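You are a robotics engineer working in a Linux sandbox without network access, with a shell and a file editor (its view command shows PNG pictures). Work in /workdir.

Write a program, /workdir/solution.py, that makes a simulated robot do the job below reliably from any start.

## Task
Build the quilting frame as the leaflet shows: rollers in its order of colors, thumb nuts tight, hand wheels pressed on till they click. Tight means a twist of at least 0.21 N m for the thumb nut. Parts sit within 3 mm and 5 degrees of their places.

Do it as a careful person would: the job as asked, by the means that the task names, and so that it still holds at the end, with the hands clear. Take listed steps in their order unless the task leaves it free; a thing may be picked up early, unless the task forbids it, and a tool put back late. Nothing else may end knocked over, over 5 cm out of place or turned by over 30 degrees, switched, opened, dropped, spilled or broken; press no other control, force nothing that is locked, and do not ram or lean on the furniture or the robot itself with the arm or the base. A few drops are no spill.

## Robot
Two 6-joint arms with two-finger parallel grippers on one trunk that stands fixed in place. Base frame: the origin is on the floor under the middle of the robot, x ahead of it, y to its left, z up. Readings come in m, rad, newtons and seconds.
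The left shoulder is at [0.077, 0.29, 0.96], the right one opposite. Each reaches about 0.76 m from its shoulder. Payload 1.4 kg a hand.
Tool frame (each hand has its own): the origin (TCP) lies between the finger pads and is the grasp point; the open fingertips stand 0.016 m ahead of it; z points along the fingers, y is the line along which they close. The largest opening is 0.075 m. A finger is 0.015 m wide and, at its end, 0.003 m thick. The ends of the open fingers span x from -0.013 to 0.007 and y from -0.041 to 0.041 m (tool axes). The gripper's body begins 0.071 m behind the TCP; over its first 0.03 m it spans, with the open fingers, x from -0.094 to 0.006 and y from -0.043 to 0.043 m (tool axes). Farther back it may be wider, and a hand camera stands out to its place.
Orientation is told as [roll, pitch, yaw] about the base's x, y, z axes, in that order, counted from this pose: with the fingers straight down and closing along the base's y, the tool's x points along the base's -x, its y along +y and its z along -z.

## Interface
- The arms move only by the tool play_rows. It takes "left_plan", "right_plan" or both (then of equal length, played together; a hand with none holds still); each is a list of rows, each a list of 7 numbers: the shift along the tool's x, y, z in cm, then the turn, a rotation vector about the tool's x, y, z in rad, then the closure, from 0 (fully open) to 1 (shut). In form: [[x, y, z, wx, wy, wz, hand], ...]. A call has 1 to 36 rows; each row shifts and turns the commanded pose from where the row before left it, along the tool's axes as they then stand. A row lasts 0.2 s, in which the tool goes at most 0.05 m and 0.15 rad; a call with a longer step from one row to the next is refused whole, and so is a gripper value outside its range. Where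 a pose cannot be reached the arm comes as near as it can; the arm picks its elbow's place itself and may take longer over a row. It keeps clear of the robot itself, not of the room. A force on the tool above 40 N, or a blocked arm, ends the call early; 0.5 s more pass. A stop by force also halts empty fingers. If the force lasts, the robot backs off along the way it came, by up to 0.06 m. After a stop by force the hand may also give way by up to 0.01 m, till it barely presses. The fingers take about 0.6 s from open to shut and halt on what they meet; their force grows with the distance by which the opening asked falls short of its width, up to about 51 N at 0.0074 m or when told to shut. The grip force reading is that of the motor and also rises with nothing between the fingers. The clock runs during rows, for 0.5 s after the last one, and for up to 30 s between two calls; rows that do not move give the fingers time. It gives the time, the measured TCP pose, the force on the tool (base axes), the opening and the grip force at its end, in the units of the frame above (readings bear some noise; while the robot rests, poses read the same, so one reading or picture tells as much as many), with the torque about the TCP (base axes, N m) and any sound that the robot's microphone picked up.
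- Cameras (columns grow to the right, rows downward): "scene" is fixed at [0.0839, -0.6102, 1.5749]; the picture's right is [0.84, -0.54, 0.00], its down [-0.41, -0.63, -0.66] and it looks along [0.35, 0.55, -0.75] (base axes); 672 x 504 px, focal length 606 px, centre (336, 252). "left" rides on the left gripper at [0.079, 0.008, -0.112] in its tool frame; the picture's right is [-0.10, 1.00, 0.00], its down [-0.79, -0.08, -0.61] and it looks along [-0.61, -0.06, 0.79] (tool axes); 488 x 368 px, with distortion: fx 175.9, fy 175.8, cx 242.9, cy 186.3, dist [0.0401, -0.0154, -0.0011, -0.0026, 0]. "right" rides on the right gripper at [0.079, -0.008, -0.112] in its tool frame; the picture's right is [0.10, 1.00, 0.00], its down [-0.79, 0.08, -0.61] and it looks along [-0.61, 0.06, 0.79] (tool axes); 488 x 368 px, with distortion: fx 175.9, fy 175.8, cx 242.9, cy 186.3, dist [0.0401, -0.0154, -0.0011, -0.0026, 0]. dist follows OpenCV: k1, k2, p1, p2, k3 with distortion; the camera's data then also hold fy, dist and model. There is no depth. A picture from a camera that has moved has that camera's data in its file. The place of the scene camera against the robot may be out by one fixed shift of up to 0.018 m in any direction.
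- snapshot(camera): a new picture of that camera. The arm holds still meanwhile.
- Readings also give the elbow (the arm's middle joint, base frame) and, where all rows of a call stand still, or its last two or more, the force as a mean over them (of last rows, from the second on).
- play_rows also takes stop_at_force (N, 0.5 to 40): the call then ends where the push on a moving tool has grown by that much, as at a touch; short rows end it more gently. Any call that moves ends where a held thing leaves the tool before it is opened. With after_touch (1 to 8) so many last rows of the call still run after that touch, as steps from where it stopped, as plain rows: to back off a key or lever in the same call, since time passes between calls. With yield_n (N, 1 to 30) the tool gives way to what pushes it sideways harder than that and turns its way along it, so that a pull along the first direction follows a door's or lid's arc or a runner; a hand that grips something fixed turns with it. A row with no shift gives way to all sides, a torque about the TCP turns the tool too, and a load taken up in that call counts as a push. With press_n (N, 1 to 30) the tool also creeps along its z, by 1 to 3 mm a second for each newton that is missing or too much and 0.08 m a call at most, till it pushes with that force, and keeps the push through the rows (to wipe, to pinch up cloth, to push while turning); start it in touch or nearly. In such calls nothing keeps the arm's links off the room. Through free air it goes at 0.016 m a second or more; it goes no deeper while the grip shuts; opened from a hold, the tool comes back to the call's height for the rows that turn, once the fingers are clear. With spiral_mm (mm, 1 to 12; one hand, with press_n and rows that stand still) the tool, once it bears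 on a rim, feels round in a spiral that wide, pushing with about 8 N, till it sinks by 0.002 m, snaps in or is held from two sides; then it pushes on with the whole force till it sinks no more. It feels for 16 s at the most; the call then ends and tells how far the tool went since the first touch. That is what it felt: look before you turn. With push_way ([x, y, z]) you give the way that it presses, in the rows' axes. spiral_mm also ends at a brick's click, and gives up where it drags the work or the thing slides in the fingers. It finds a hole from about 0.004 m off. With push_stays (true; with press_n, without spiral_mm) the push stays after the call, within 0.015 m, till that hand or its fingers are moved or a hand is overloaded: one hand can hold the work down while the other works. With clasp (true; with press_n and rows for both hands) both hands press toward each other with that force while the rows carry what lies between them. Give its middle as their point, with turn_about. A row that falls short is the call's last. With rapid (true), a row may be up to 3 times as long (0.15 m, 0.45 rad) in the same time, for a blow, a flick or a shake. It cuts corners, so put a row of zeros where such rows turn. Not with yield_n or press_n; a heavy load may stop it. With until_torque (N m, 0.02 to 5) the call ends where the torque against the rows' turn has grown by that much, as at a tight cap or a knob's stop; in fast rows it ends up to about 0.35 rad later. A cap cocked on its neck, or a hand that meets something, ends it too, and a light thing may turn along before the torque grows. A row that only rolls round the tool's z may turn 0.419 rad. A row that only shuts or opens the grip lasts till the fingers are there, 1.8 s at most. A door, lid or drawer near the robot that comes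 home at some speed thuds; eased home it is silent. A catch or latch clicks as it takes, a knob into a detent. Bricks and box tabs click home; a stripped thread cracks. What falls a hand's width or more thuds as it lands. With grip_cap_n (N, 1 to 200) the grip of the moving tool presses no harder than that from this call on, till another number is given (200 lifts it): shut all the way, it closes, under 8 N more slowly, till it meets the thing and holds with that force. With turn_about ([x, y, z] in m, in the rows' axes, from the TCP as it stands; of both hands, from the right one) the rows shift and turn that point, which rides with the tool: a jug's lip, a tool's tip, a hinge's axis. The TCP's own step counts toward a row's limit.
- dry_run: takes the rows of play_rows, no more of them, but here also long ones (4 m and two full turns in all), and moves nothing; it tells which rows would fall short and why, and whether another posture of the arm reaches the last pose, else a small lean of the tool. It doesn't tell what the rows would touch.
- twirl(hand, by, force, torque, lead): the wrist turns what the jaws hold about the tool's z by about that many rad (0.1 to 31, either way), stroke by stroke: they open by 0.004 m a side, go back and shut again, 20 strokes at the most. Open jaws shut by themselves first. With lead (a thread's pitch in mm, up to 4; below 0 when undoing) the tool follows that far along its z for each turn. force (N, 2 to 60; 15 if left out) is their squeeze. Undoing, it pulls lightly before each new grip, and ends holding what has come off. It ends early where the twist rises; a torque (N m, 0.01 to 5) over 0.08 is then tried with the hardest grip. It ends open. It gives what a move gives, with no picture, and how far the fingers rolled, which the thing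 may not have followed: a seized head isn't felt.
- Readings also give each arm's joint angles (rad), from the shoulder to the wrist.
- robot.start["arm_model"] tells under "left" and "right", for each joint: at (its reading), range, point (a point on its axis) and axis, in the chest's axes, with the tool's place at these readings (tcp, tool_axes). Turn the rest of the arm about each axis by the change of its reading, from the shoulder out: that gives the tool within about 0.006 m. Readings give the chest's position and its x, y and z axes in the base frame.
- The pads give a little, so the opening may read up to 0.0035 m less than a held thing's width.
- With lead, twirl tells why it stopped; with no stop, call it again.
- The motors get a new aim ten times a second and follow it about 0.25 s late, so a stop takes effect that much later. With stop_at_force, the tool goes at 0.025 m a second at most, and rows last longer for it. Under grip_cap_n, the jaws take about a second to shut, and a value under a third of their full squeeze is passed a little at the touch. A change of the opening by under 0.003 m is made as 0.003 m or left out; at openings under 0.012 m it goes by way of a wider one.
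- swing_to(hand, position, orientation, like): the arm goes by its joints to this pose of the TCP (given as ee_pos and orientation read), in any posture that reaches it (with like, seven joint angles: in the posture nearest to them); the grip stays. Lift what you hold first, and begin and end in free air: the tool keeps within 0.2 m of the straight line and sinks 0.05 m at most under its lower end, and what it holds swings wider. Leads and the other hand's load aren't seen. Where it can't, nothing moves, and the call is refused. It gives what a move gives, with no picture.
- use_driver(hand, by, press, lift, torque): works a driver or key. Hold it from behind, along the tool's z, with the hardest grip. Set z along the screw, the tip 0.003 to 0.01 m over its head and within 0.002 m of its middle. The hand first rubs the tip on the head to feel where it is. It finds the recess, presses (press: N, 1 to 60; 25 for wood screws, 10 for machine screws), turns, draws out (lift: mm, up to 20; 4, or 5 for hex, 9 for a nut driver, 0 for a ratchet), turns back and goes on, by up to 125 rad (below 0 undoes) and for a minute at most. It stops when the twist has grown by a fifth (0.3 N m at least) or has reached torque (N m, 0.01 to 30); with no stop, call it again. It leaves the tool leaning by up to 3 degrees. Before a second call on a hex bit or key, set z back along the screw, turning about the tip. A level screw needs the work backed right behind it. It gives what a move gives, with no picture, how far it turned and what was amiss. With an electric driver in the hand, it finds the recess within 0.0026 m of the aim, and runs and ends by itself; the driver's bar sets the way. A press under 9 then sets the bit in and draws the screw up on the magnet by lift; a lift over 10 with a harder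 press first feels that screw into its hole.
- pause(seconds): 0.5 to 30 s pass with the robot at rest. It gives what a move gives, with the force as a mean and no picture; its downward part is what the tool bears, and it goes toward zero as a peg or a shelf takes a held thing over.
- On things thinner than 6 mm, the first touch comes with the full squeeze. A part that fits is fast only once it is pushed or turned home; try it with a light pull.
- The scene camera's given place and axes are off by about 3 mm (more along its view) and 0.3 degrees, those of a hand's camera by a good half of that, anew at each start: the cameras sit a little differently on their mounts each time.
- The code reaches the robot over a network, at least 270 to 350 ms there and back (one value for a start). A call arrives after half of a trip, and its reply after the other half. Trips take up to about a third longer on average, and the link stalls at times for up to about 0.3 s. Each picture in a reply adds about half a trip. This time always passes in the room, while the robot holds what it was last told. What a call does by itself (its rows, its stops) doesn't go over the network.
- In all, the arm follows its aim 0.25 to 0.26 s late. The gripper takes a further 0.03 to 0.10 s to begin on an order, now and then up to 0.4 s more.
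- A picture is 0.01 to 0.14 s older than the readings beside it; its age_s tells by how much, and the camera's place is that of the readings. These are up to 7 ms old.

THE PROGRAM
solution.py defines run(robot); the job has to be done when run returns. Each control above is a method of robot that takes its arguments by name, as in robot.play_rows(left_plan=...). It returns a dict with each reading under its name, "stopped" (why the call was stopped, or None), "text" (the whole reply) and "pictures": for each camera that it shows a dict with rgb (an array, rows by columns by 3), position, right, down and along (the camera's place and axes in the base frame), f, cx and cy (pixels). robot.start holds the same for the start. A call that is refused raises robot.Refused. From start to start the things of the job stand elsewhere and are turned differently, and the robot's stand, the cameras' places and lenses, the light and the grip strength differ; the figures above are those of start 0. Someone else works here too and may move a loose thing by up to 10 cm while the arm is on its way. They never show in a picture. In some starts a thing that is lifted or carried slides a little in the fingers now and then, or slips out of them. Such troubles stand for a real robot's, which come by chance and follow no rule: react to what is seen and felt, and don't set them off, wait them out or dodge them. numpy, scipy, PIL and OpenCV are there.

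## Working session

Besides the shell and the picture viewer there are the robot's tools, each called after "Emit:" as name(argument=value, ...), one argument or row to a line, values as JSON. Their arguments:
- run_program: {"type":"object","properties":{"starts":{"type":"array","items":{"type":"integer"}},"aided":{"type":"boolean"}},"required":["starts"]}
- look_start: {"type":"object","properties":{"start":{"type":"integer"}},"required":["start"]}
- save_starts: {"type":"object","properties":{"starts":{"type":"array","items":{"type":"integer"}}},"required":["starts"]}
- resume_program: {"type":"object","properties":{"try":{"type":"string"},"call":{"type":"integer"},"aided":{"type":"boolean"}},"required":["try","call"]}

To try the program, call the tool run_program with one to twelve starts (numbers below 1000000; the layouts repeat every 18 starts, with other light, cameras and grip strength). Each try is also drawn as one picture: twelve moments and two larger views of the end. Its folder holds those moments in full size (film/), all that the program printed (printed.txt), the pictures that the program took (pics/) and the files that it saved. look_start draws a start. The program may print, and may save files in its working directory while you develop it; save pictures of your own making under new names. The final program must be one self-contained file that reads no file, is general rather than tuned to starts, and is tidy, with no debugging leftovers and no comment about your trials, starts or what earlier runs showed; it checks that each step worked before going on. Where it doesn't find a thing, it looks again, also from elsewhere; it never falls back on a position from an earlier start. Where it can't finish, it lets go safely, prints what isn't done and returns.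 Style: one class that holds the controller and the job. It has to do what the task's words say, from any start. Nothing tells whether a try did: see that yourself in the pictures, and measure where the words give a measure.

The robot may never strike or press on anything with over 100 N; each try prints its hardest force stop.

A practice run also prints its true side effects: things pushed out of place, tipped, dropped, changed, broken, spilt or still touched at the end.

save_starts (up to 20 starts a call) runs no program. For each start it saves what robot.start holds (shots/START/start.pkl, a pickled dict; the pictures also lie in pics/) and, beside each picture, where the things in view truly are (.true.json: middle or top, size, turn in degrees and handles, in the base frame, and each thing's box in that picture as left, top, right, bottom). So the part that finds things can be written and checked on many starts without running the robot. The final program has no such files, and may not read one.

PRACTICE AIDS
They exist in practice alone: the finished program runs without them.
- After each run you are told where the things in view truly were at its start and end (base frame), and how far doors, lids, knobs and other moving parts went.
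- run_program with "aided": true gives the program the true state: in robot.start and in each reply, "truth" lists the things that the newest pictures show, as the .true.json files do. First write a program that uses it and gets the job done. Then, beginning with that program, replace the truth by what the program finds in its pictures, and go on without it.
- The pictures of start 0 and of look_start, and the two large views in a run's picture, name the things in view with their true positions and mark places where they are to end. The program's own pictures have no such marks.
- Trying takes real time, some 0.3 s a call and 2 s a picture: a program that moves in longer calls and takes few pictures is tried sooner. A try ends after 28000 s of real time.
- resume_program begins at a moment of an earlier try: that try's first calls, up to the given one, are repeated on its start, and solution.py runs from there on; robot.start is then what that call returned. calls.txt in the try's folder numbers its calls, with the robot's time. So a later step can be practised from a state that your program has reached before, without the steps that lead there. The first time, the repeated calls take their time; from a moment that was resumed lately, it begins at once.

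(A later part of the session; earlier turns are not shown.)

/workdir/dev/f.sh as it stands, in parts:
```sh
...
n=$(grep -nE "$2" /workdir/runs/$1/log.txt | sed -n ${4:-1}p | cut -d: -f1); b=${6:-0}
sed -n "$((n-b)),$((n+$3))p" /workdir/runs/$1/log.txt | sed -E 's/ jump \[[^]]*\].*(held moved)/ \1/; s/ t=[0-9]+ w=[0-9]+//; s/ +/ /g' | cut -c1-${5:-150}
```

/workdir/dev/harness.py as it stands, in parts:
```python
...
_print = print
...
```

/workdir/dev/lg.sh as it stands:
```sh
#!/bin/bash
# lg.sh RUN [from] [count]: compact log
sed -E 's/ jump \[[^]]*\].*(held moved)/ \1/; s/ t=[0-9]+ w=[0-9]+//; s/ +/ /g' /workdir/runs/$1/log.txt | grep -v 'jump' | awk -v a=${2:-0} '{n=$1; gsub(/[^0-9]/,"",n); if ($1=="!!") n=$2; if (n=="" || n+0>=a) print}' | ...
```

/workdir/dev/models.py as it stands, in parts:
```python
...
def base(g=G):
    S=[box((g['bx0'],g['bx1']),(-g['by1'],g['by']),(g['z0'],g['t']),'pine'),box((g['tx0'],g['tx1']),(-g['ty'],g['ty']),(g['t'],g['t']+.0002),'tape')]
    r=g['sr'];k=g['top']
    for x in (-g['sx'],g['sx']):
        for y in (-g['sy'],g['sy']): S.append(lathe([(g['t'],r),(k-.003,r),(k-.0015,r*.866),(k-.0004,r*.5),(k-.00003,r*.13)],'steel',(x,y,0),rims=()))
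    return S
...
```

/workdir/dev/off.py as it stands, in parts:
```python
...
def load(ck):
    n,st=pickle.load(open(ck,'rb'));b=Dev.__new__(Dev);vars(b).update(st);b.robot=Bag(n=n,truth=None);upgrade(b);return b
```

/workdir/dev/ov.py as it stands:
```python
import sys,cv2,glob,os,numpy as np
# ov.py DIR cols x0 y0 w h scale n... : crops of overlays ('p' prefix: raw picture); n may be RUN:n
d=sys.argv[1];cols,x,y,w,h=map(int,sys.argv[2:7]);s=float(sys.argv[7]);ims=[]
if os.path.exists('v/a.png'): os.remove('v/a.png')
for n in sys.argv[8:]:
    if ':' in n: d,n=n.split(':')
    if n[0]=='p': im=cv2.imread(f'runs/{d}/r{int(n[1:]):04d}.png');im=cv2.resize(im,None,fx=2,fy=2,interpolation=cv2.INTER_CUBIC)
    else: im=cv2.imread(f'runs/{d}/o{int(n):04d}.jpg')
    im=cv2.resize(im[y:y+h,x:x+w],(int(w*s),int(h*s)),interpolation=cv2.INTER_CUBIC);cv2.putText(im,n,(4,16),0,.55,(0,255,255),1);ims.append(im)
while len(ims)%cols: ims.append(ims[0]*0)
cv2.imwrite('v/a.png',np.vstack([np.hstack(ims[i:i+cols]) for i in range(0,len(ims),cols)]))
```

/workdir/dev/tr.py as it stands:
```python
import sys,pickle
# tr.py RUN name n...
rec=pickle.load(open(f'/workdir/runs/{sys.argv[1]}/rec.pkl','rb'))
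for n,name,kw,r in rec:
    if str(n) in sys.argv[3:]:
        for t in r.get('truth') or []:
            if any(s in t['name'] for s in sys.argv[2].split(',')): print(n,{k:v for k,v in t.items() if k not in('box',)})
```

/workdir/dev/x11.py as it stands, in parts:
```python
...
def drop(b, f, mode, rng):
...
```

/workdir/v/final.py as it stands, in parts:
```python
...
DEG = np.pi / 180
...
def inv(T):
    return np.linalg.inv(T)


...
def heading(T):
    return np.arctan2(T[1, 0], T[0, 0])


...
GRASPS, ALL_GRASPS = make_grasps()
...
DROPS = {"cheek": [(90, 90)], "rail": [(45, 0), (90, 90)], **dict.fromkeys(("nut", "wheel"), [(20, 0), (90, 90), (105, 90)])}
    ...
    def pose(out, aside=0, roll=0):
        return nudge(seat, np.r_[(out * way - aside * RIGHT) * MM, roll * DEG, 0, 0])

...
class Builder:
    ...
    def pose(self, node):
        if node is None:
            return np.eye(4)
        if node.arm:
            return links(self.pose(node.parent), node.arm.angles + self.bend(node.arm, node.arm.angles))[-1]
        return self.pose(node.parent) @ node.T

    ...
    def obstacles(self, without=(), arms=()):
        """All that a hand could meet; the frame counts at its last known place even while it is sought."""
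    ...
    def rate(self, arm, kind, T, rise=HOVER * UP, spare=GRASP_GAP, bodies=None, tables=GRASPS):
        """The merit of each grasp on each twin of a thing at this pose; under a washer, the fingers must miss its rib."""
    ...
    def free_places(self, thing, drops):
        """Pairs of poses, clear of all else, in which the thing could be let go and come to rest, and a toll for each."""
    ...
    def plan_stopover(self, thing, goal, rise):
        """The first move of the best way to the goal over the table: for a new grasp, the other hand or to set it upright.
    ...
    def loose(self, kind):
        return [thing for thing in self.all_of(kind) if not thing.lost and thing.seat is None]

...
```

```bash
cd /workdir; cat runs/035_start137/printed.txt | cut -c1-200 | head -22; sed -E 's/ jump \[[^]]*\].*(held moved)/ \1/; s/ t=[0-9]+ w=[0-9]+//; s/ +/ /g' runs/035_start137/log.txt | awk '/CHECKPOINT k7/{p=1} p' | grep -v "steer\|look\|jaws" | cut -c1-190 | head -90
```

```text
Mishap: an arm did not get through: stopped in row 17 (right hand): the held thing left the tool; the commanded pose is now the measured one.
Mishap: the fingers shut to 0.0000 m on the washer.
The washer catches on its way in.
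Mishap: the left arm finds no free way.
Mishap: the washer is no longer in its place.
Mishap: the fingers shut to 0.0000 m on the washer.
Mishap: the fingers shut to 0.0000 m on the washer.
Mishap: the fingers shut to 0.0000 m on the washer.
Mishap: no washer is to be found.
Mishap: the washer lies where no hand can take it.
Mishap: the washer lies where no hand can take it.
Mishap: the washer lies where no hand can take it.
Mishap: the washer lies where no hand can take it.
Giving up: the washer lies where no hand can take it.
Not done: washer, nut, nut, nut, nut, wheel, wheel, wheel.
[286] CHECKPOINT k7
[286] PUT washer [0.093 0.1 0.087]
[286] TAKE washer [ 0.696 -0.036 0.755] right merit 0.88 [-8.011 0. 9.609] w 22 tilt 55
[296] truth washer belief-true [10.5 15.9 0.8] yaw -4.2 [0.686, -0.053, 0.818] -42.0 0 [0.817, 0.819]
[298] HELD washer [(5.9, array([ 0.1, 0. , 0. , 0. , -0. , -0. ])), (3.4, array([ 0.1, 0. , 0. , 0. , -0. , -0.1])), (3.4, array([ 0.1, 0. , 0. , 0. , -0. , -0.1]))]
[312] truth washer belief-true [14.4 12.7 1.2] yaw -27.2 [0.515, -0.395, 0.838] -64.0 0 [0.836, 0.839]
[315] SEATED washer out 0.5 match 0.64 shown 26 paint 0.87
[315] truth washer belief-true [14.2 13.1 -0. ] yaw -27.2 [0.515, -0.395, 0.828] -66.0 0 [0.827, 0.829]
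[315] CHECKPOINT k8
[315] PUT washer [ 0.093 -0.1 0.087]
[315] TAKE washer [ 0.737 -0.072 0.755] right merit 0.82 [-9.792 0. 16.911] w 22 tilt 55
[325] truth washer belief-true [ 9.2 15.9 -0.7] yaw 16.0 [0.729, -0.087, 0.823] -52.0 1 [0.822, 0.825]
 !! 326 play_rows stopped in row 17 (right hand): the held thing left the tool; the commanded pose is now the measured one {'heard': 'thud'}
PRINT Mishap: an arm did not get through: stopped in row 17 (right hand): the held thing left the tool; the commanded pose is now the measured one.
[329] CHECKPOINT lost329
[340] CLOSELY washer [ 0.653 -0.326 0.745] [-0. 0. 1.] 0.36 first 0.24 shown 66
[340] FIND washer (array([ 0.653, -0.326, 0.745]), array([-0., 0., 1.])) ['0.46/0.74', '0.41/0.63', '0.30/0.63', '0.30/0.59']
[340] truth washer belief-true [11. 16.6 5. ] yaw 0.0 [0.642, -0.343, 0.741] -82.0 0 [0.74, 0.742]
[340] PUT washer [ 0.093 -0.1 0.087]
[340] TAKE washer [ 0.653 -0.326 0.745] right merit 0.97 [-8.596 0. 17.647] w 22 tilt 50
PRINT Mishap: the fingers shut to 0.0000 m on the washer.
[351] CHECKPOINT lost351
[387] FIND washer lost ['0.55/0.65', '0.51/0.61', '0.35/0.44', '0.33/0.41']
[387] truth washer belief-true [10.8 20. 5. ] yaw 0.0 [0.642, -0.343, 0.741] -82.0 0 [0.74, 0.742]
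[387] PUT washer [ 0.093 -0.1 0.087]
[387] TAKE washer [0.615 0.036 0.755] right merit 0.55 [-6.114 0. 18.756] w 22 tilt 40
[397] truth washer belief-true [ 6.8 12.6 2.4] yaw 36.0 [0.61, 0.023, 0.818] -34.0 0 [0.817, 0.819]
[399] HELD washer [(8.4, array([ 0.5, -0. , 0.1, 0. , -1.6, -0. ])), (6.5, array([ 0.5, 0. , 0.2, 0.1, -2.3, -0.1])), (6.2, array([ 0.5, 0. , 0.2, 0.1, -2.3, -0.1]))]
PRINT The washer catches on its way in.
[410] HELD washer [(9.6, array([-0.1, -0. , 0.4, -0.1, 2.8, 0. ])), (6.3, array([ 0. , -0. , 0.6, -0.1, 4.8, 0.1])), (6.4, array([ 0. , -0. , 0.5, -0.1, 4.8, 0.1]))]
[424] truth washer belief-true [14. 11.7 1.2] yaw -26.9 [0.367, -0.529, 0.836] -95.0 1 [0.835, 0.838]
[427] SEATED washer out 0.3 match 0.61 shown 19 paint 0.93
[427] truth washer belief-true [15.4 11. -0. ] yaw -27.2 [0.367, -0.529, 0.828] -95.0 0 [0.827, 0.829]
[427] CHECKPOINT k9
[427] PUT washer [-0.093 0.1 0.087]
[427] TAKE washer [ 0.656 -0. 0.755] left merit 0.59 [-7.332 0. 10.153] w 22 tilt 50
PRINT Mishap: the left arm finds no free way.
[428] CHECKPOINT lost428
[439] CLOSELY washer [ 0.653 -0.326 0.745] [-0. 0. 1.] 0.36 first 0.26 shown 65
[439] FIND washer (array([ 0.653, -0.326, 0.745]), array([-0., 0., 1.])) ['0.38/0.69', '0.40/0.62', '0.29/0.62', '0.27/0.56']
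[439] truth washer belief-true [10.9 16.5 5. ] yaw 0.0 [0.642, -0.343, 0.741] -82.0 0 [0.74, 0.742]
[439] PUT washer [-0.093 0.1 0.087]
[439] TAKE washer [ 0.653 -0.326 0.745] right merit 0.56 [-8.596 0. 17.647] w 22 tilt 50
PRINT Mishap: the washer is no longer in its place.
[445] CHECKPOINT lost445
[487] CLOSELY washer [ 0.653 -0.325 0.745] [0. 0. 1.] 0.39 first 0.29 shown 67
[487] FIND washer (array([ 0.653, -0.325, 0.745]), array([0., 0., 1.])) ['0.44/0.71', '0.28/0.53', '0.23/0.48', '0.33/0.43']
[487] truth washer belief-true [10.7 18.2 5. ] yaw 0.0 [0.642, -0.343, 0.741] -82.0 0 [0.74, 0.742]
[487] PUT washer [-0.093 0.1 0.087]
[487] TAKE washer [ 0.653 -0.325 0.745] right merit 0.75 [-3.67 0. 19.356] w 22 tilt 30
PRINT Mishap: the fingers shut to 0.0000 m on the washer.
[498] CHECKPOINT lost498
[509] CLOSELY washer [ 0.656 -0.329 0.74 ] [-0. 0. 1.] 0.35 first 0.25 shown 64
[509] FIND washer (array([ 0.656, -0.329, 0.74 ]), array([-0., 0., 1.])) ['0.41/0.71', '0.35/0.57', '0.28/0.57', '0.18/0.49']
[509] truth washer belief-true [13.7 13.9 0. ] yaw -0.0 [0.642, -0.343, 0.741] -82.0 0 [0.74, 0.742]
[509] PUT washer [-0.093 0.1 0.087]
[509] TAKE washer [ 0.656 -0. 0.755] left merit 0.52 [-8.011 0. 9.609] w 22 tilt 55
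[520] truth washer belief-true [ 9.9 16.5 1. ] yaw -3.8 [0.65, -0.019, 0.824] -42.0 0 [0.823, 0.825]
[522] HELD washer [(7.9, array([ 0.1, 0. , 0.1, 0. , -0.1, -0.1])), (5.5, array([ 0.1, 0. , 0.1, 0. , -0.3, -0.1])), (5.5, array([ 0.1, 0. , 0.1, 0. , -0.3, -0.1]))]
[533] truth washer belief-true [12.3 11.5 0.2] yaw -57.2 [0.391, -0.257, 0.837] -95.0 0 [0.836, 0.838]
[536] SEATED washer out 0.4 match 0.67 shown 24 paint 0.77
[536] truth washer belief-true [11.5 11.2 0.1] yaw -57.1 [0.391, -0.257, 0.828] -95.0 0 [0.827, 0.829]
[536] CHECKPOINT k10
[536] PUT washer [-0.093 -0.1 0.087]
[536] TAKE washer [ 0.656 -0.329 0.74 ] right merit 0.30 [-8.596 0. 17.647] w 22 tilt 50
PRINT Mishap: the fingers shut to 0.0000 m on the washer.
[548] CHECKPOINT lost548
[576] CLOSELY washer [ 0.374 -0.543 0.813] [0. 0. 1.] 0.07 first -0.09 shown 78
[595] CLOSELY washer [ 0.676 -0.348 0.74 ] [ 0. -0. 1.] 0.60 first 0.37 shown 40
[595] FIND washer (array([ 0.676, -0.348, 0.74 ]), array([ 0., -0., 1.])) ['0.62/0.83', '0.27/0.53', '0.24/0.47', '0.18/0.45']
[595] truth washer belief-true [14.3 14.9 0. ] yaw -0.0 [0.662, -0.363, 0.741] -87.0 0 [0.74, 0.742]
[595] PUT washer [-0.093 -0.1 0.087]
[595] TAKE washer [ 0.676 -0.348 0.74 ] right merit 0.54 [-8.596 0. 17.647] w 22 tilt 50
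PRINT Mishap: the fingers shut to 0.0000 m on the washer.
[606] CHECKPOINT lost606
[642] FIND washer lost ['0.24/0.34', '0.24/0.34', '0.22/0.32', '0.19/0.29']
[642] truth washer belief-true [15.1 16. 0. ] yaw -0.0 [0.661, -0.365, 0.741] -88.0 0 [0.74, 0.742]
[642] PUT washer [-0.093 -0.1 0.087]
PRINT Mishap: no washer is to be found.
[642] CHECKPOINT lost642
[653] CLOSELY washer [ 0.673 -0.352 0.74 ] [0. 0. 1.] 0.54 first 0.42 shown 57
[653] FIND washer (array([ 0.673, -0.352, 0.74 ]), array([0., 0., 1.])) ['0.54/0.78', '0.40/0.62', '0.37/0.63', '0.30/0.58']
[653] truth washer belief-true [11.9 13.5 0. ] yaw 0.0 [0.661, -0.365, 0.741] -88.0 0 [0.74, 0.742]
[653] PUT washer [-0.093 -0.1 0.087]
[653] DRAG washer [ 0.673 -0.352 0.74 ]
[653] CHECKPOINT drag653
[653] truth washer belief-true [11.9 13.5 0. ] yaw 0.0 [0.661, -0.365, 0.741] -88.0 0 [0.74, 0.742]
[653] DRAGGED False [ 0.673 -0.352 0.74 ]
[653] truth washer belief-true [11.9 13.5 0. ] yaw 0.0 [0.661, -0.365, 0.741] -88.0 0 [0.74, 0.742]
PRINT Mishap: the washer lies where no hand can take it.
```

```bash
cd /workdir; for d in runs/02[79]_* runs/03[0245]_*; do n=$(grep -c "left the tool\|slipped from" $d/printed.txt); if [ "$n" -gt 0 ]; then echo "$d $n $(grep -B40 -m1 'left the tool\|slipped from' $d/log.txt | grep 'TAKE' | tail -1 | awk '{print $5}') | $(grep -m1 -o 'row [0-9]* (' $d/printed.txt) | $(grep -m1 'FIND' $d/log.txt | cut -c20-110) | $(tail -1 $d/printed.txt | cut -c1-30)"; fi; done; ls -d runs/02[79]_* runs/03[0245]_* | wc -l; python3 -c "
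import cv2,numpy as np
a=[cv2.imread('runs/035_start135/pics/056_scene.png'),cv2.imread('runs/035_start137/pics/'+sorted([f for f in __import__('os').listdir('runs/035_start137/pics') if f.endswith('scene.png')],key=lambda f:int(f.split('_')[0]))[6])]
cv2.imwrite('v/a.png',np.hstack(a))"
```

```text
runs/027_start37 1 rail | row 8 ( | IND rail (array([ 0.596, -0.385,  0.75 ]), array([-0.,  1., -0.])) ['0.68/0.85', '0.44/0.55 | Not done: rail, washer, washer
runs/027_start41 1 cheek | row 13 ( | IND cheek (array([0.673, 0.011, 0.75 ]), array([-0.,  1., -0.])) ['0.55/0.60', '0.15/0.20', | Not done: cheek, orange, white
runs/027_start45 1 cheek | row 4 ( | IND cheek lost ['0.23/0.28', '0.21/0.27'] | Not done: cheek, orange, white
runs/029_start73 1 cheek | row 5 ( | ND cheek (array([ 0.582, -0.26 ,  0.74 ]), array([-0.001,  0.   ,  1.   ])) ['0.78/0.98', ' | The quilting frame is built.
runs/030_start88 1 rail | row 6 ( | IND rail (array([ 0.536, -0.315,  0.74 ]), array([-0.006, -0.002,  1.   ])) ['0.86/1.11', ' | Not done: wheel, wheel.
runs/030_start90 1 washer | row 27 ( |  FIND washer (array([0.655, 0.432, 0.756]), array([0.016, 0.009, 1.   ])) ['0.47/0.72', '0. | Not done: washer, nut, nut, nu
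runs/030_start95 2 rail | row 6 ( | IND rail (array([ 0.491, -0.282,  0.739]), array([-0.   ,  0.004,  1.   ])) ['0.77/1.05', ' | The quilting frame is built.
runs/032_start101 2 cheek | row 5 ( | ND cheek (array([ 0.28, -0.53,  0.74]), array([ 0.   , -0.001,  1.   ])) ['0.80/1.03', '0.4 | Not done: wheel, wheel.
runs/032_start88 1 cheek | row 7 ( | ND cheek (array([ 0.538, -0.176,  0.74 ]), array([ 0.001, -0.003,  1.   ])) ['0.75/0.99', ' | Not done: wheel, wheel.
runs/032_start91 1 rail | row 4 ( | IND rail (array([ 0.537, -0.316,  0.739]), array([-0.   ,  0.002,  1.   ])) ['0.81/1.02', ' | Not done: wheel.
runs/034_start110 1 cheek | row 7 ( | ND cheek (array([ 0.554, -0.113,  0.758]), array([ 0.003, -0.004,  1.   ])) ['0.65/0.91', ' | The quilting frame is built.
runs/035_start128 1 rail | row 5 ( | FIND rail (array([ 0.589, -0.353,  0.74 ]), array([0.002, 0.003, 1.   ])) ['0.82/1.06', '0. | The quilting frame is built.
runs/035_start135 1 cheek | row 31 ( | ND cheek (array([0.563, 0.075, 0.768]), array([0.   , 1.   , 0.002])) ['0.62/0.89', '0.49/0 | Not done: cheek, cheek, orange
runs/035_start137 1 washer | row 17 ( | FIND washer (array([ 0.653, -0.326,  0.745]), array([-0.,  0.,  1.])) ['0.46/0.74', '0.41/0 | Not done: washer, nut, nut, nu
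70
```

View /workdir/v/a.png

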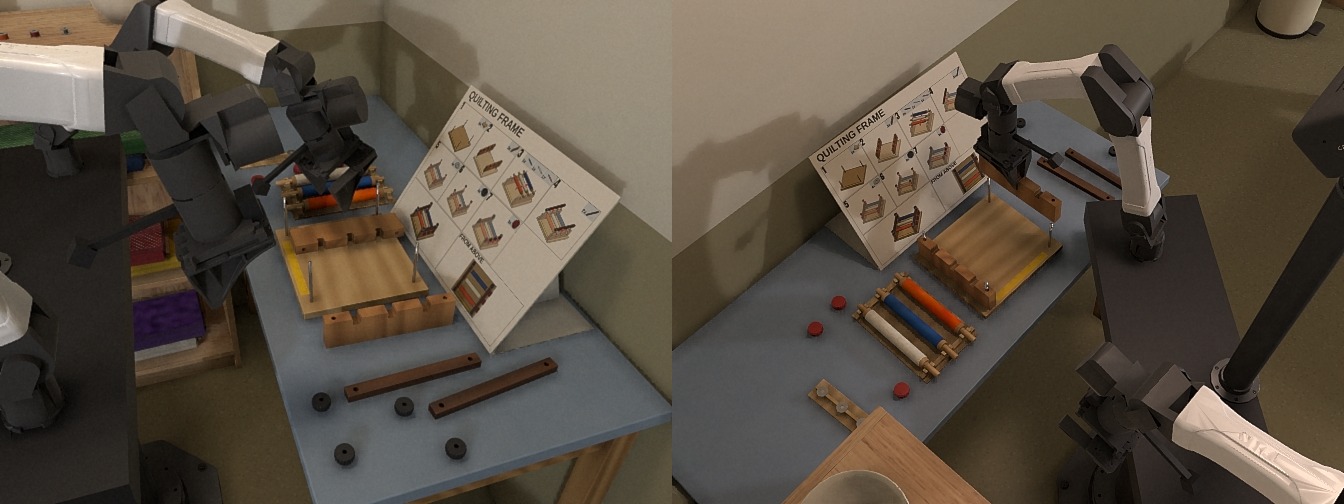

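```bash
cd /workdir; dev/lg.sh 035_start137 536 14 190; echo; dev/lg.sh 035_start137 595 14 190; python3 dev/ov.py 035_start137 3 288 250 400 340 1.2 539 543 598 602 340 339 2>&1 | tail -1; ls runs/035_start137/o*.jpg | sed 's/.*\///' | tr '\n' ' ' | cut -c1-2500 | grep -o 'o0\(33\|34\|53\|54\|59\|60\)[0-9]' | tr '\n' ' '; grep -h "TAKE washer.* 0.74 \]" -A14 runs/0{28,29,30,32,34}_*/log.txt | grep "TAKE\|jaws\|Mishap" | cut -c1-150 | head -40
```

```text
CK None
PRINT Mishap: an arm did not get through: stopped in row 17 (right hand): the held thing left the tool; the commanded pose is now the measured one.
PRINT Mishap: the fingers shut to 0.0000 m on the washer.
PRINT The washer catches on its way in.
PRINT Mishap: the left arm finds no free way.
PRINT Mishap: the washer is no longer in its place.
PRINT Mishap: the fingers shut to 0.0000 m on the washer.
[536] SEATED washer out 0.4 match 0.67 shown 24 paint 0.77
[536] truth washer belief-true [11.5 11.2 0.1] yaw -57.1 [0.391, -0.257, 0.828] -95.0 0 [0.827, 0.829]
[536] CHECKPOINT k10
[536] PUT washer [-0.093 -0.1 0.087]
[536] TAKE washer [ 0.656 -0.329 0.74 ] right merit 0.30 [-8.596 0. 17.647] w 22 tilt 50
[541] steer r err [ 0.5 1.5 -0.4 0. 0.4 0. ] F [1.6, -0.2, 0.8] z 23.2
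[543] steer r err [ 1. 0.3 1.2 0.1 -0.2 -0. ] F [2.5, 0.6, 0.9] z 21.8

CK None
PRINT Mishap: an arm did not get through: stopped in row 17 (right hand): the held thing left the tool; the commanded pose is now the measured one.
PRINT Mishap: the fingers shut to 0.0000 m on the washer.
PRINT The washer catches on its way in.
PRINT Mishap: the left arm finds no free way.
PRINT Mishap: the washer is no longer in its place.
PRINT Mishap: the fingers shut to 0.0000 m on the washer.
PRINT Mishap: the fingers shut to 0.0000 m on the washer.
[595] CLOSELY washer [ 0.676 -0.348 0.74 ] [ 0. -0. 1.] 0.60 first 0.37 shown 40
[595] FIND washer (array([ 0.676, -0.348, 0.74 ]), array([ 0., -0., 1.])) ['0.62/0.83', '0.27/0.53', '0.24/0.47', '0.18/0.45']
[595] truth washer belief-true [14.3 14.9 0. ] yaw -0.0 [0.662, -0.363, 0.741] -87.0 0 [0.74, 0.742]
[595] PUT washer [-0.093 -0.1 0.087]
[595] TAKE washer [ 0.676 -0.348 0.74 ] right merit 0.54 [-8.596 0. 17.647] w 22 tilt 50
[599] steer r err [-0.7 -1.1 -0.9 0. 0.2 0.1] F [-8.9, -0.8, 2.5] z 22.8
TypeError: 'NoneType' object is not subscriptable
o0331 o0333 o0335 o0337 o0339 o0340 o0342 o0345 o0531 o0533 o0536 o0539 o0542 o0590 o0592 o0594 o0595 o0597 o0600 o0608 [390 t=1106 w=1406] TAKE washer [0.481 0.304 0.74 ] left merit 0.49 [-1.642  0.    19.429] w 22 tilt 21
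[398 t=1123 w=1418]   jaws [('l', 0, 0.019, 57.7)]
```

```bash
cd /workdir; cat dev/off.py | head -30; cat > dev/q64.py <<'E'
exec(open('/workdir/dev/off.py').read())
b = load('runs/035_start135/ck_drag43.pkl')
t = [t for t in b.loose('cheek') if t.parent is b.base][0]; T = b.pose(t); bodies = b.obstacles([t])
_print(b.pose(b.base)[:3,3], heading(b.pose(b.base))/DEG, (inv(b.pose(b.base))@T).round(3))
tab = ALL_GRASPS['cheek']
for arm in b.arms.values():
    m0 = b.rate(arm, 'cheek', T, tables=ALL_GRASPS).max(1); m = b.rate(arm, 'cheek', T, bodies=bodies, tables=ALL_GRASPS).max(1)
    for i in np.argsort(-m)[:8]: _print(arm.name, i, 'w %.0f' % (tab[i].width*1e3), '%.2f free %.2f' % (m[i], m0[i]), 'tilt %.0f' % (np.arccos(-(T@tab[i].pose)[2,2])/DEG))
f = b.stages[0][0]; base = b.pose(b.base)
s = b.plan_stopover(t, base@f.goal, base[:3,:3]@f.rise); _print(s.merit, s.plan.merit, s.drop[:3,3], s.drop[2,:3], s.rest[2,:3])
drops, rests, tolls = b.free_places(t, DROPS['cheek'])
for d, r, c in zip(drops, rests, tolls): _print(d[:3,3], '%.0f' % (heading(d)/DEG), r[2,:3].round(1), c)
E
python3 dev/q64.py | head -70
```

```text
import os,sys,glob
os.chdir('/workdir/v')
src=''.join(open(f).read() for f in sorted(glob.glob('/workdir/src/[a-y]_*.py')))+open('/workdir/dev/harness.py').read()
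exec(compile(src,'all','exec'))
os.chdir('/workdir')
def load(ck):
    n,st=pickle.load(open(ck,'rb'));b=Dev.__new__(Dev);vars(b).update(st);b.robot=Bag(n=n,truth=None);upgrade(b);return b
[ 0.542 -0.013  0.74 ] -1.5613104973991212 [[ 1.    -0.001  0.006  0.019]
 [ 0.006  0.002 -1.     0.089]
 [ 0.001  1.     0.002  0.028]
 [ 0.     0.     0.     1.   ]]
left 63 w 55 0.96 free 1.00 tilt 35
left 64 w 55 0.96 free 1.00 tilt 40
left 65 w 55 0.96 free 0.99 tilt 45
left 41 w 55 0.95 free 0.99 tilt 25
left 42 w 55 0.95 free 0.99 tilt 30
left 43 w 55 0.95 free 0.99 tilt 35
left 44 w 55 0.95 free 0.99 tilt 40
left 40 w 55 0.91 free 0.91 tilt 20
right 43 w 55 0.95 free 0.99 tilt 35
right 44 w 55 0.95 free 0.99 tilt 40
right 45 w 55 0.84 free 0.99 tilt 45
right 76 w 45 0.76 free 0.97 tilt 40
right 77 w 45 0.74 free 0.97 tilt 45
right 65 w 55 0.72 free 0.72 tilt 45
right 78 w 45 0.70 free 0.97 tilt 50
right 79 w 45 0.44 free 0.97 tilt 55
-0.5120000000000001 0.8351020288951548 [0.563 0.076 0.768] [0.002 1.    0.   ] [0.002 1.    0.   ]
[0.563 0.076 0.768] -1 [0. 1. 0.] 0
```

```bash
cd /workdir; sed -E 's/ jump \[[^]]*\].*(held moved)/ \1/; s/ t=[0-9]+ w=[0-9]+//; s/ +/ /g' runs/035_start137/log.txt | grep -E '^\[(34[0-9]|35[01]|53[7-9]|54[0-8]|59[6-9]|60[0-6])\]' | cut -c1-200; python3 dev/ov.py 035_start137 3 288 200 400 340 1.2 539 542 597 600 345 340 2>&1 | tail -1; python3 dev/tr.py 035_start137 washer 542 546 548 600 604 606 | cut -c1-250
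```

```text
[340] look 337 right jump [ 0.297 0.428 -0.304 0.145 0.015 0.021] ba3/49 bl6/19 ch4/68 ra7/39 cr7/211 wh8/41 wh8/31 wa6/34
[340] look 339 right jump [ 0.29 0.146 -1.072 0.053 0.066 -0.069] ba5/21 ra5/9 cr8/200 st7/79 wh8/16 wh8/24 wa7/29
[340] look 340 scene jump [0.074 0.027 0.053 0.002 0.002 0.001] ba9/134 or9/81 bl9/93 ch2/68 ch5/48 ra2/60 ra6/50 cr8/112 wh8/93 st9/78 wh8/14 wh9/17 wh8/17 nu9/15 nu9/15
[340] CLOSELY washer [ 0.653 -0.326 0.745] [-0. 0. 1.] 0.36 first 0.24 shown 66
[340] FIND washer (array([ 0.653, -0.326, 0.745]), array([-0., 0., 1.])) ['0.46/0.74', '0.41/0.63', '0.30/0.63', '0.30/0.59']
[340] truth washer belief-true [11. 16.6 5. ] yaw 0.0 [0.642, -0.343, 0.741] -82.0 0 [0.74, 0.742]
[340] PUT washer [ 0.093 -0.1 0.087]
[340] TAKE washer [ 0.653 -0.326 0.745] right merit 0.97 [-8.596 0. 17.647] w 22 tilt 50
[342] look 342 right jump [ 1.015 -1.076 -0.588 -0.15 -0.157 -0.108] ba3/36 ch5/47 ra6/26 cr7/203 wh9/29 wh7/46 wa7/24 wa6/37
[344] steer r err [-0.2 0.2 -0.5 0.1 0.1 0.1] F [-4.6, -1.2, 2.0] z 28.1
[345] look 345 right jump [ 0.208 -0.825 1.264 0.204 0.176 0.022] ba3/46 ch8/46 ra6/27 cr8/224 wh6/27 wh6/27 wa8/9 wa0/5
[346] steer r err [-0.2 -0.2 0.5 0.2 0.2 0.1] F [-3.9, -0.9, 2.3] z 26.2
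[347] steer r err [ 0.1 -0.2 -0.6 0.2 0.2 0.1] F [-2.5, -0.9, 2.4] z 18.1
[348] jaws [('r', 0, 0.0, 40.0)]
[350] jaws [('r', 0.01, 0.0099, 0.0)]
[351] CHECKPOINT lost351
[539] look 539 right jump [ 0.043 0.365 0.016 0.069 -0.014 0.101] ba4/8 ch6/25 ra9/10 cr7/219 wh7/47 wh8/43 wa8/33
[541] steer r err [ 0.5 1.5 -0.4 0. 0.4 0. ] F [1.6, -0.2, 0.8] z 23.2
[542] look 542 right jump [ 0.601 -1.248 0.605 0.068 0.096 -0.032] ba4/22 ch8/19 cr7/223 wh7/31 wh4/13
[543] steer r err [ 1. 0.3 1.2 0.1 -0.2 -0. ] F [2.5, 0.6, 0.9] z 21.8
[544] steer r err [ 1. 0.4 1.2 0.1 -0.3 0. ] F [-1.5, -0.9, 2.1] z 14.9
[545] jaws [('r', 0, 0.0, 40.0)]
[547] jaws [('r', 0.01, 0.0099, 0.0)]
[548] CHECKPOINT lost548
[597] look 597 right jump [ 0.666 -1.548 1.382 -0.057 -0.102 0.018] ba7/14 ch8/23 ra7/6 wh6/49 wa8/37
[599] steer r err [-0.7 -1.1 -0.9 0. 0.2 0.1] F [-8.9, -0.8, 2.5] z 22.8
[600] look 600 right jump [-0.076 -0.153 -0.988 0.075 0.021 0.055] ba4/16 ch10/22 cr6/199 wh7/18 wa3/5
[601] steer r err [-0.1 -0.7 0.5 0.1 0.1 0.1] F [-6.0, -0.3, 1.7] z 21.1
[602] steer r err [ 2.2 -0.5 2.6 0.2 -0.3 0.1] F [-1.9, -0.2, 2.5] z 16.3
[603] jaws [('r', 0, 0.0, 40.1)]
[605] jaws [('r', 0.01, 0.0099, 0.1)]
[606] CHECKPOINT lost606
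542 {'name': 'washer', 'centre': [0.367, -0.529, 0.828], 'size': [0.022, 0.022, 0.002], 'yaw': -95.0, 'tilt': 0, 'foot_top_z': [0.827, 0.829]}
542 {'name': 'washer', 'centre': [0.391, -0.257, 0.828], 'size': [0.022, 0.022, 0.002], 'yaw': -95.0, 'tilt': 0, 'foot_top_z': [0.827, 0.829]}
542 {'name': 'washer', 'centre': [0.515, -0.395, 0.828], 'size': [0.022, 0.022, 0.002], 'yaw': -66.0, 'tilt': 0, 'foot_top_z': [0.827, 0.829]}
542 {'name': 'washer', 'centre': [0.642, -0.343, 0.741], 'size': [0.022, 0.022, 0.002], 'yaw': -82.0, 'tilt': 0, 'foot_top_z': [0.74, 0.742]}
546 {'name': 'washer', 'centre': [0.367, -0.529, 0.828], 'size': [0.022, 0.022, 0.002], 'yaw': -95.0, 'tilt': 0, 'foot_top_z': [0.827, 0.829]}
546 {'name': 'washer', 'centre': [0.391, -0.257, 0.828], 'size': [0.022, 0.022, 0.002], 'yaw': -95.0, 'tilt': 0, 'foot_top_z': [0.827, 0.829]}
546 {'name': 'washer', 'centre': [0.515, -0.395, 0.828], 'size': [0.022, 0.022, 0.002], 'yaw': -66.0, 'tilt': 0, 'foot_top_z': [0.827, 0.829]}
546 {'name': 'washer', 'centre': [0.662, -0.363, 0.741], 'size': [0.022, 0.022, 0.002], 'yaw': -87.0, 'tilt': 0, 'foot_top_z': [0.74, 0.742]}
548 {'name': 'washer', 'centre': [0.367, -0.529, 0.828], 'size': [0.022, 0.022, 0.002], 'yaw': -95.0, 'tilt': 0, 'foot_top_z': [0.827, 0.829]}
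548 {'name': 'washer', 'centre': [0.391, -0.257, 0.828], 'size': [0.022, 0.022, 0.002], 'yaw': -95.0, 'tilt': 0, 'foot_top_z': [0.827, 0.829]}
548 {'name': 'washer', 'centre': [0.515, -0.395, 0.828], 'size': [0.022, 0.022, 0.002], 'yaw': -66.0, 'tilt': 0, 'foot_top_z': [0.827, 0.829]}
548 {'name': 'washer', 'centre': [0.662, -0.363, 0.741], 'size': [0.022, 0.022, 0.002], 'yaw': -87.0, 'tilt': 0, 'foot_top_z': [0.74, 0.742]}
600 {'name': 'washer', 'centre': [0.367, -0.529, 0.828], 'size': [0.022, 0.022, 0.002], 'yaw': -95.0, 'tilt': 0, 'foot_top_z': [0.827, 0.829]}
600 {'name': 'washer', 'centre': [0.391, -0.257, 0.828], 'size': [0.022, 0.022, 0.002], 'yaw': -95.0, 'tilt': 0, 'foot_top_z': [0.827, 0.829]}
600 {'name': 'washer', 'centre': [0.515, -0.395, 0.828], 'size': [0.022, 0.022, 0.002], 'yaw': -66.0, 'tilt': 0, 'foot_top_z': [0.827, 0.829]}
600 {'name': 'washer', 'centre': [0.662, -0.363, 0.741], 'size': [0.022, 0.022, 0.002], 'yaw': -87.0, 'tilt': 0, 'foot_top_z': [0.74, 0.742]}
604 {'name': 'washer', 'centre': [0.367, -0.529, 0.828], 'size': [0.022, 0.022, 0.002], 'yaw': -95.0, 'tilt': 0, 'foot_top_z': [0.827, 0.829]}
604 {'name': 'washer', 'centre': [0.391, -0.257, 0.828], 'size': [0.022, 0.022, 0.002], 'yaw': -95.0, 'tilt': 0, 'foot_top_z': [0.827, 0.829]}
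604 {'name': 'washer', 'centre': [0.515, -0.395, 0.828], 'size': [0.022, 0.022, 0.002], 'yaw': -66.0, 'tilt': 0, 'foot_top_z': [0.827, 0.829]}
604 {'name': 'washer', 'centre': [0.664, -0.363, 0.741], 'size': [0.022, 0.022, 0.002], 'yaw': -88.0, 'tilt': 0, 'foot_top_z': [0.74, 0.742]}
606 {'name': 'washer', 'centre': [0.367, -0.529, 0.828], 'size': [0.022, 0.022, 0.002], 'yaw': -95.0, 'tilt': 0, 'foot_top_z': [0.827, 0.829]}
606 {'name': 'washer', 'centre': [0.391, -0.257, 0.828], 'size': [0.022, 0.022, 0.002], 'yaw': -95.0, 'tilt': 0, 'foot_top_z': [0.827, 0.829]}
606 {'name': 'washer', 'centre': [0.515, -0.395, 0.828], 'size': [0.022, 0.022, 0.002], 'yaw': -66.0, 'tilt': 0, 'foot_top_z': [0.827, 0.829]}
606 {'name': 'washer', 'centre': [0.661, -0.365, 0.741], 'size': [0.022, 0.022, 0.002], 'yaw': -88.0, 'tilt': 0, 'foot_top_z': [0.74, 0.742]}
```

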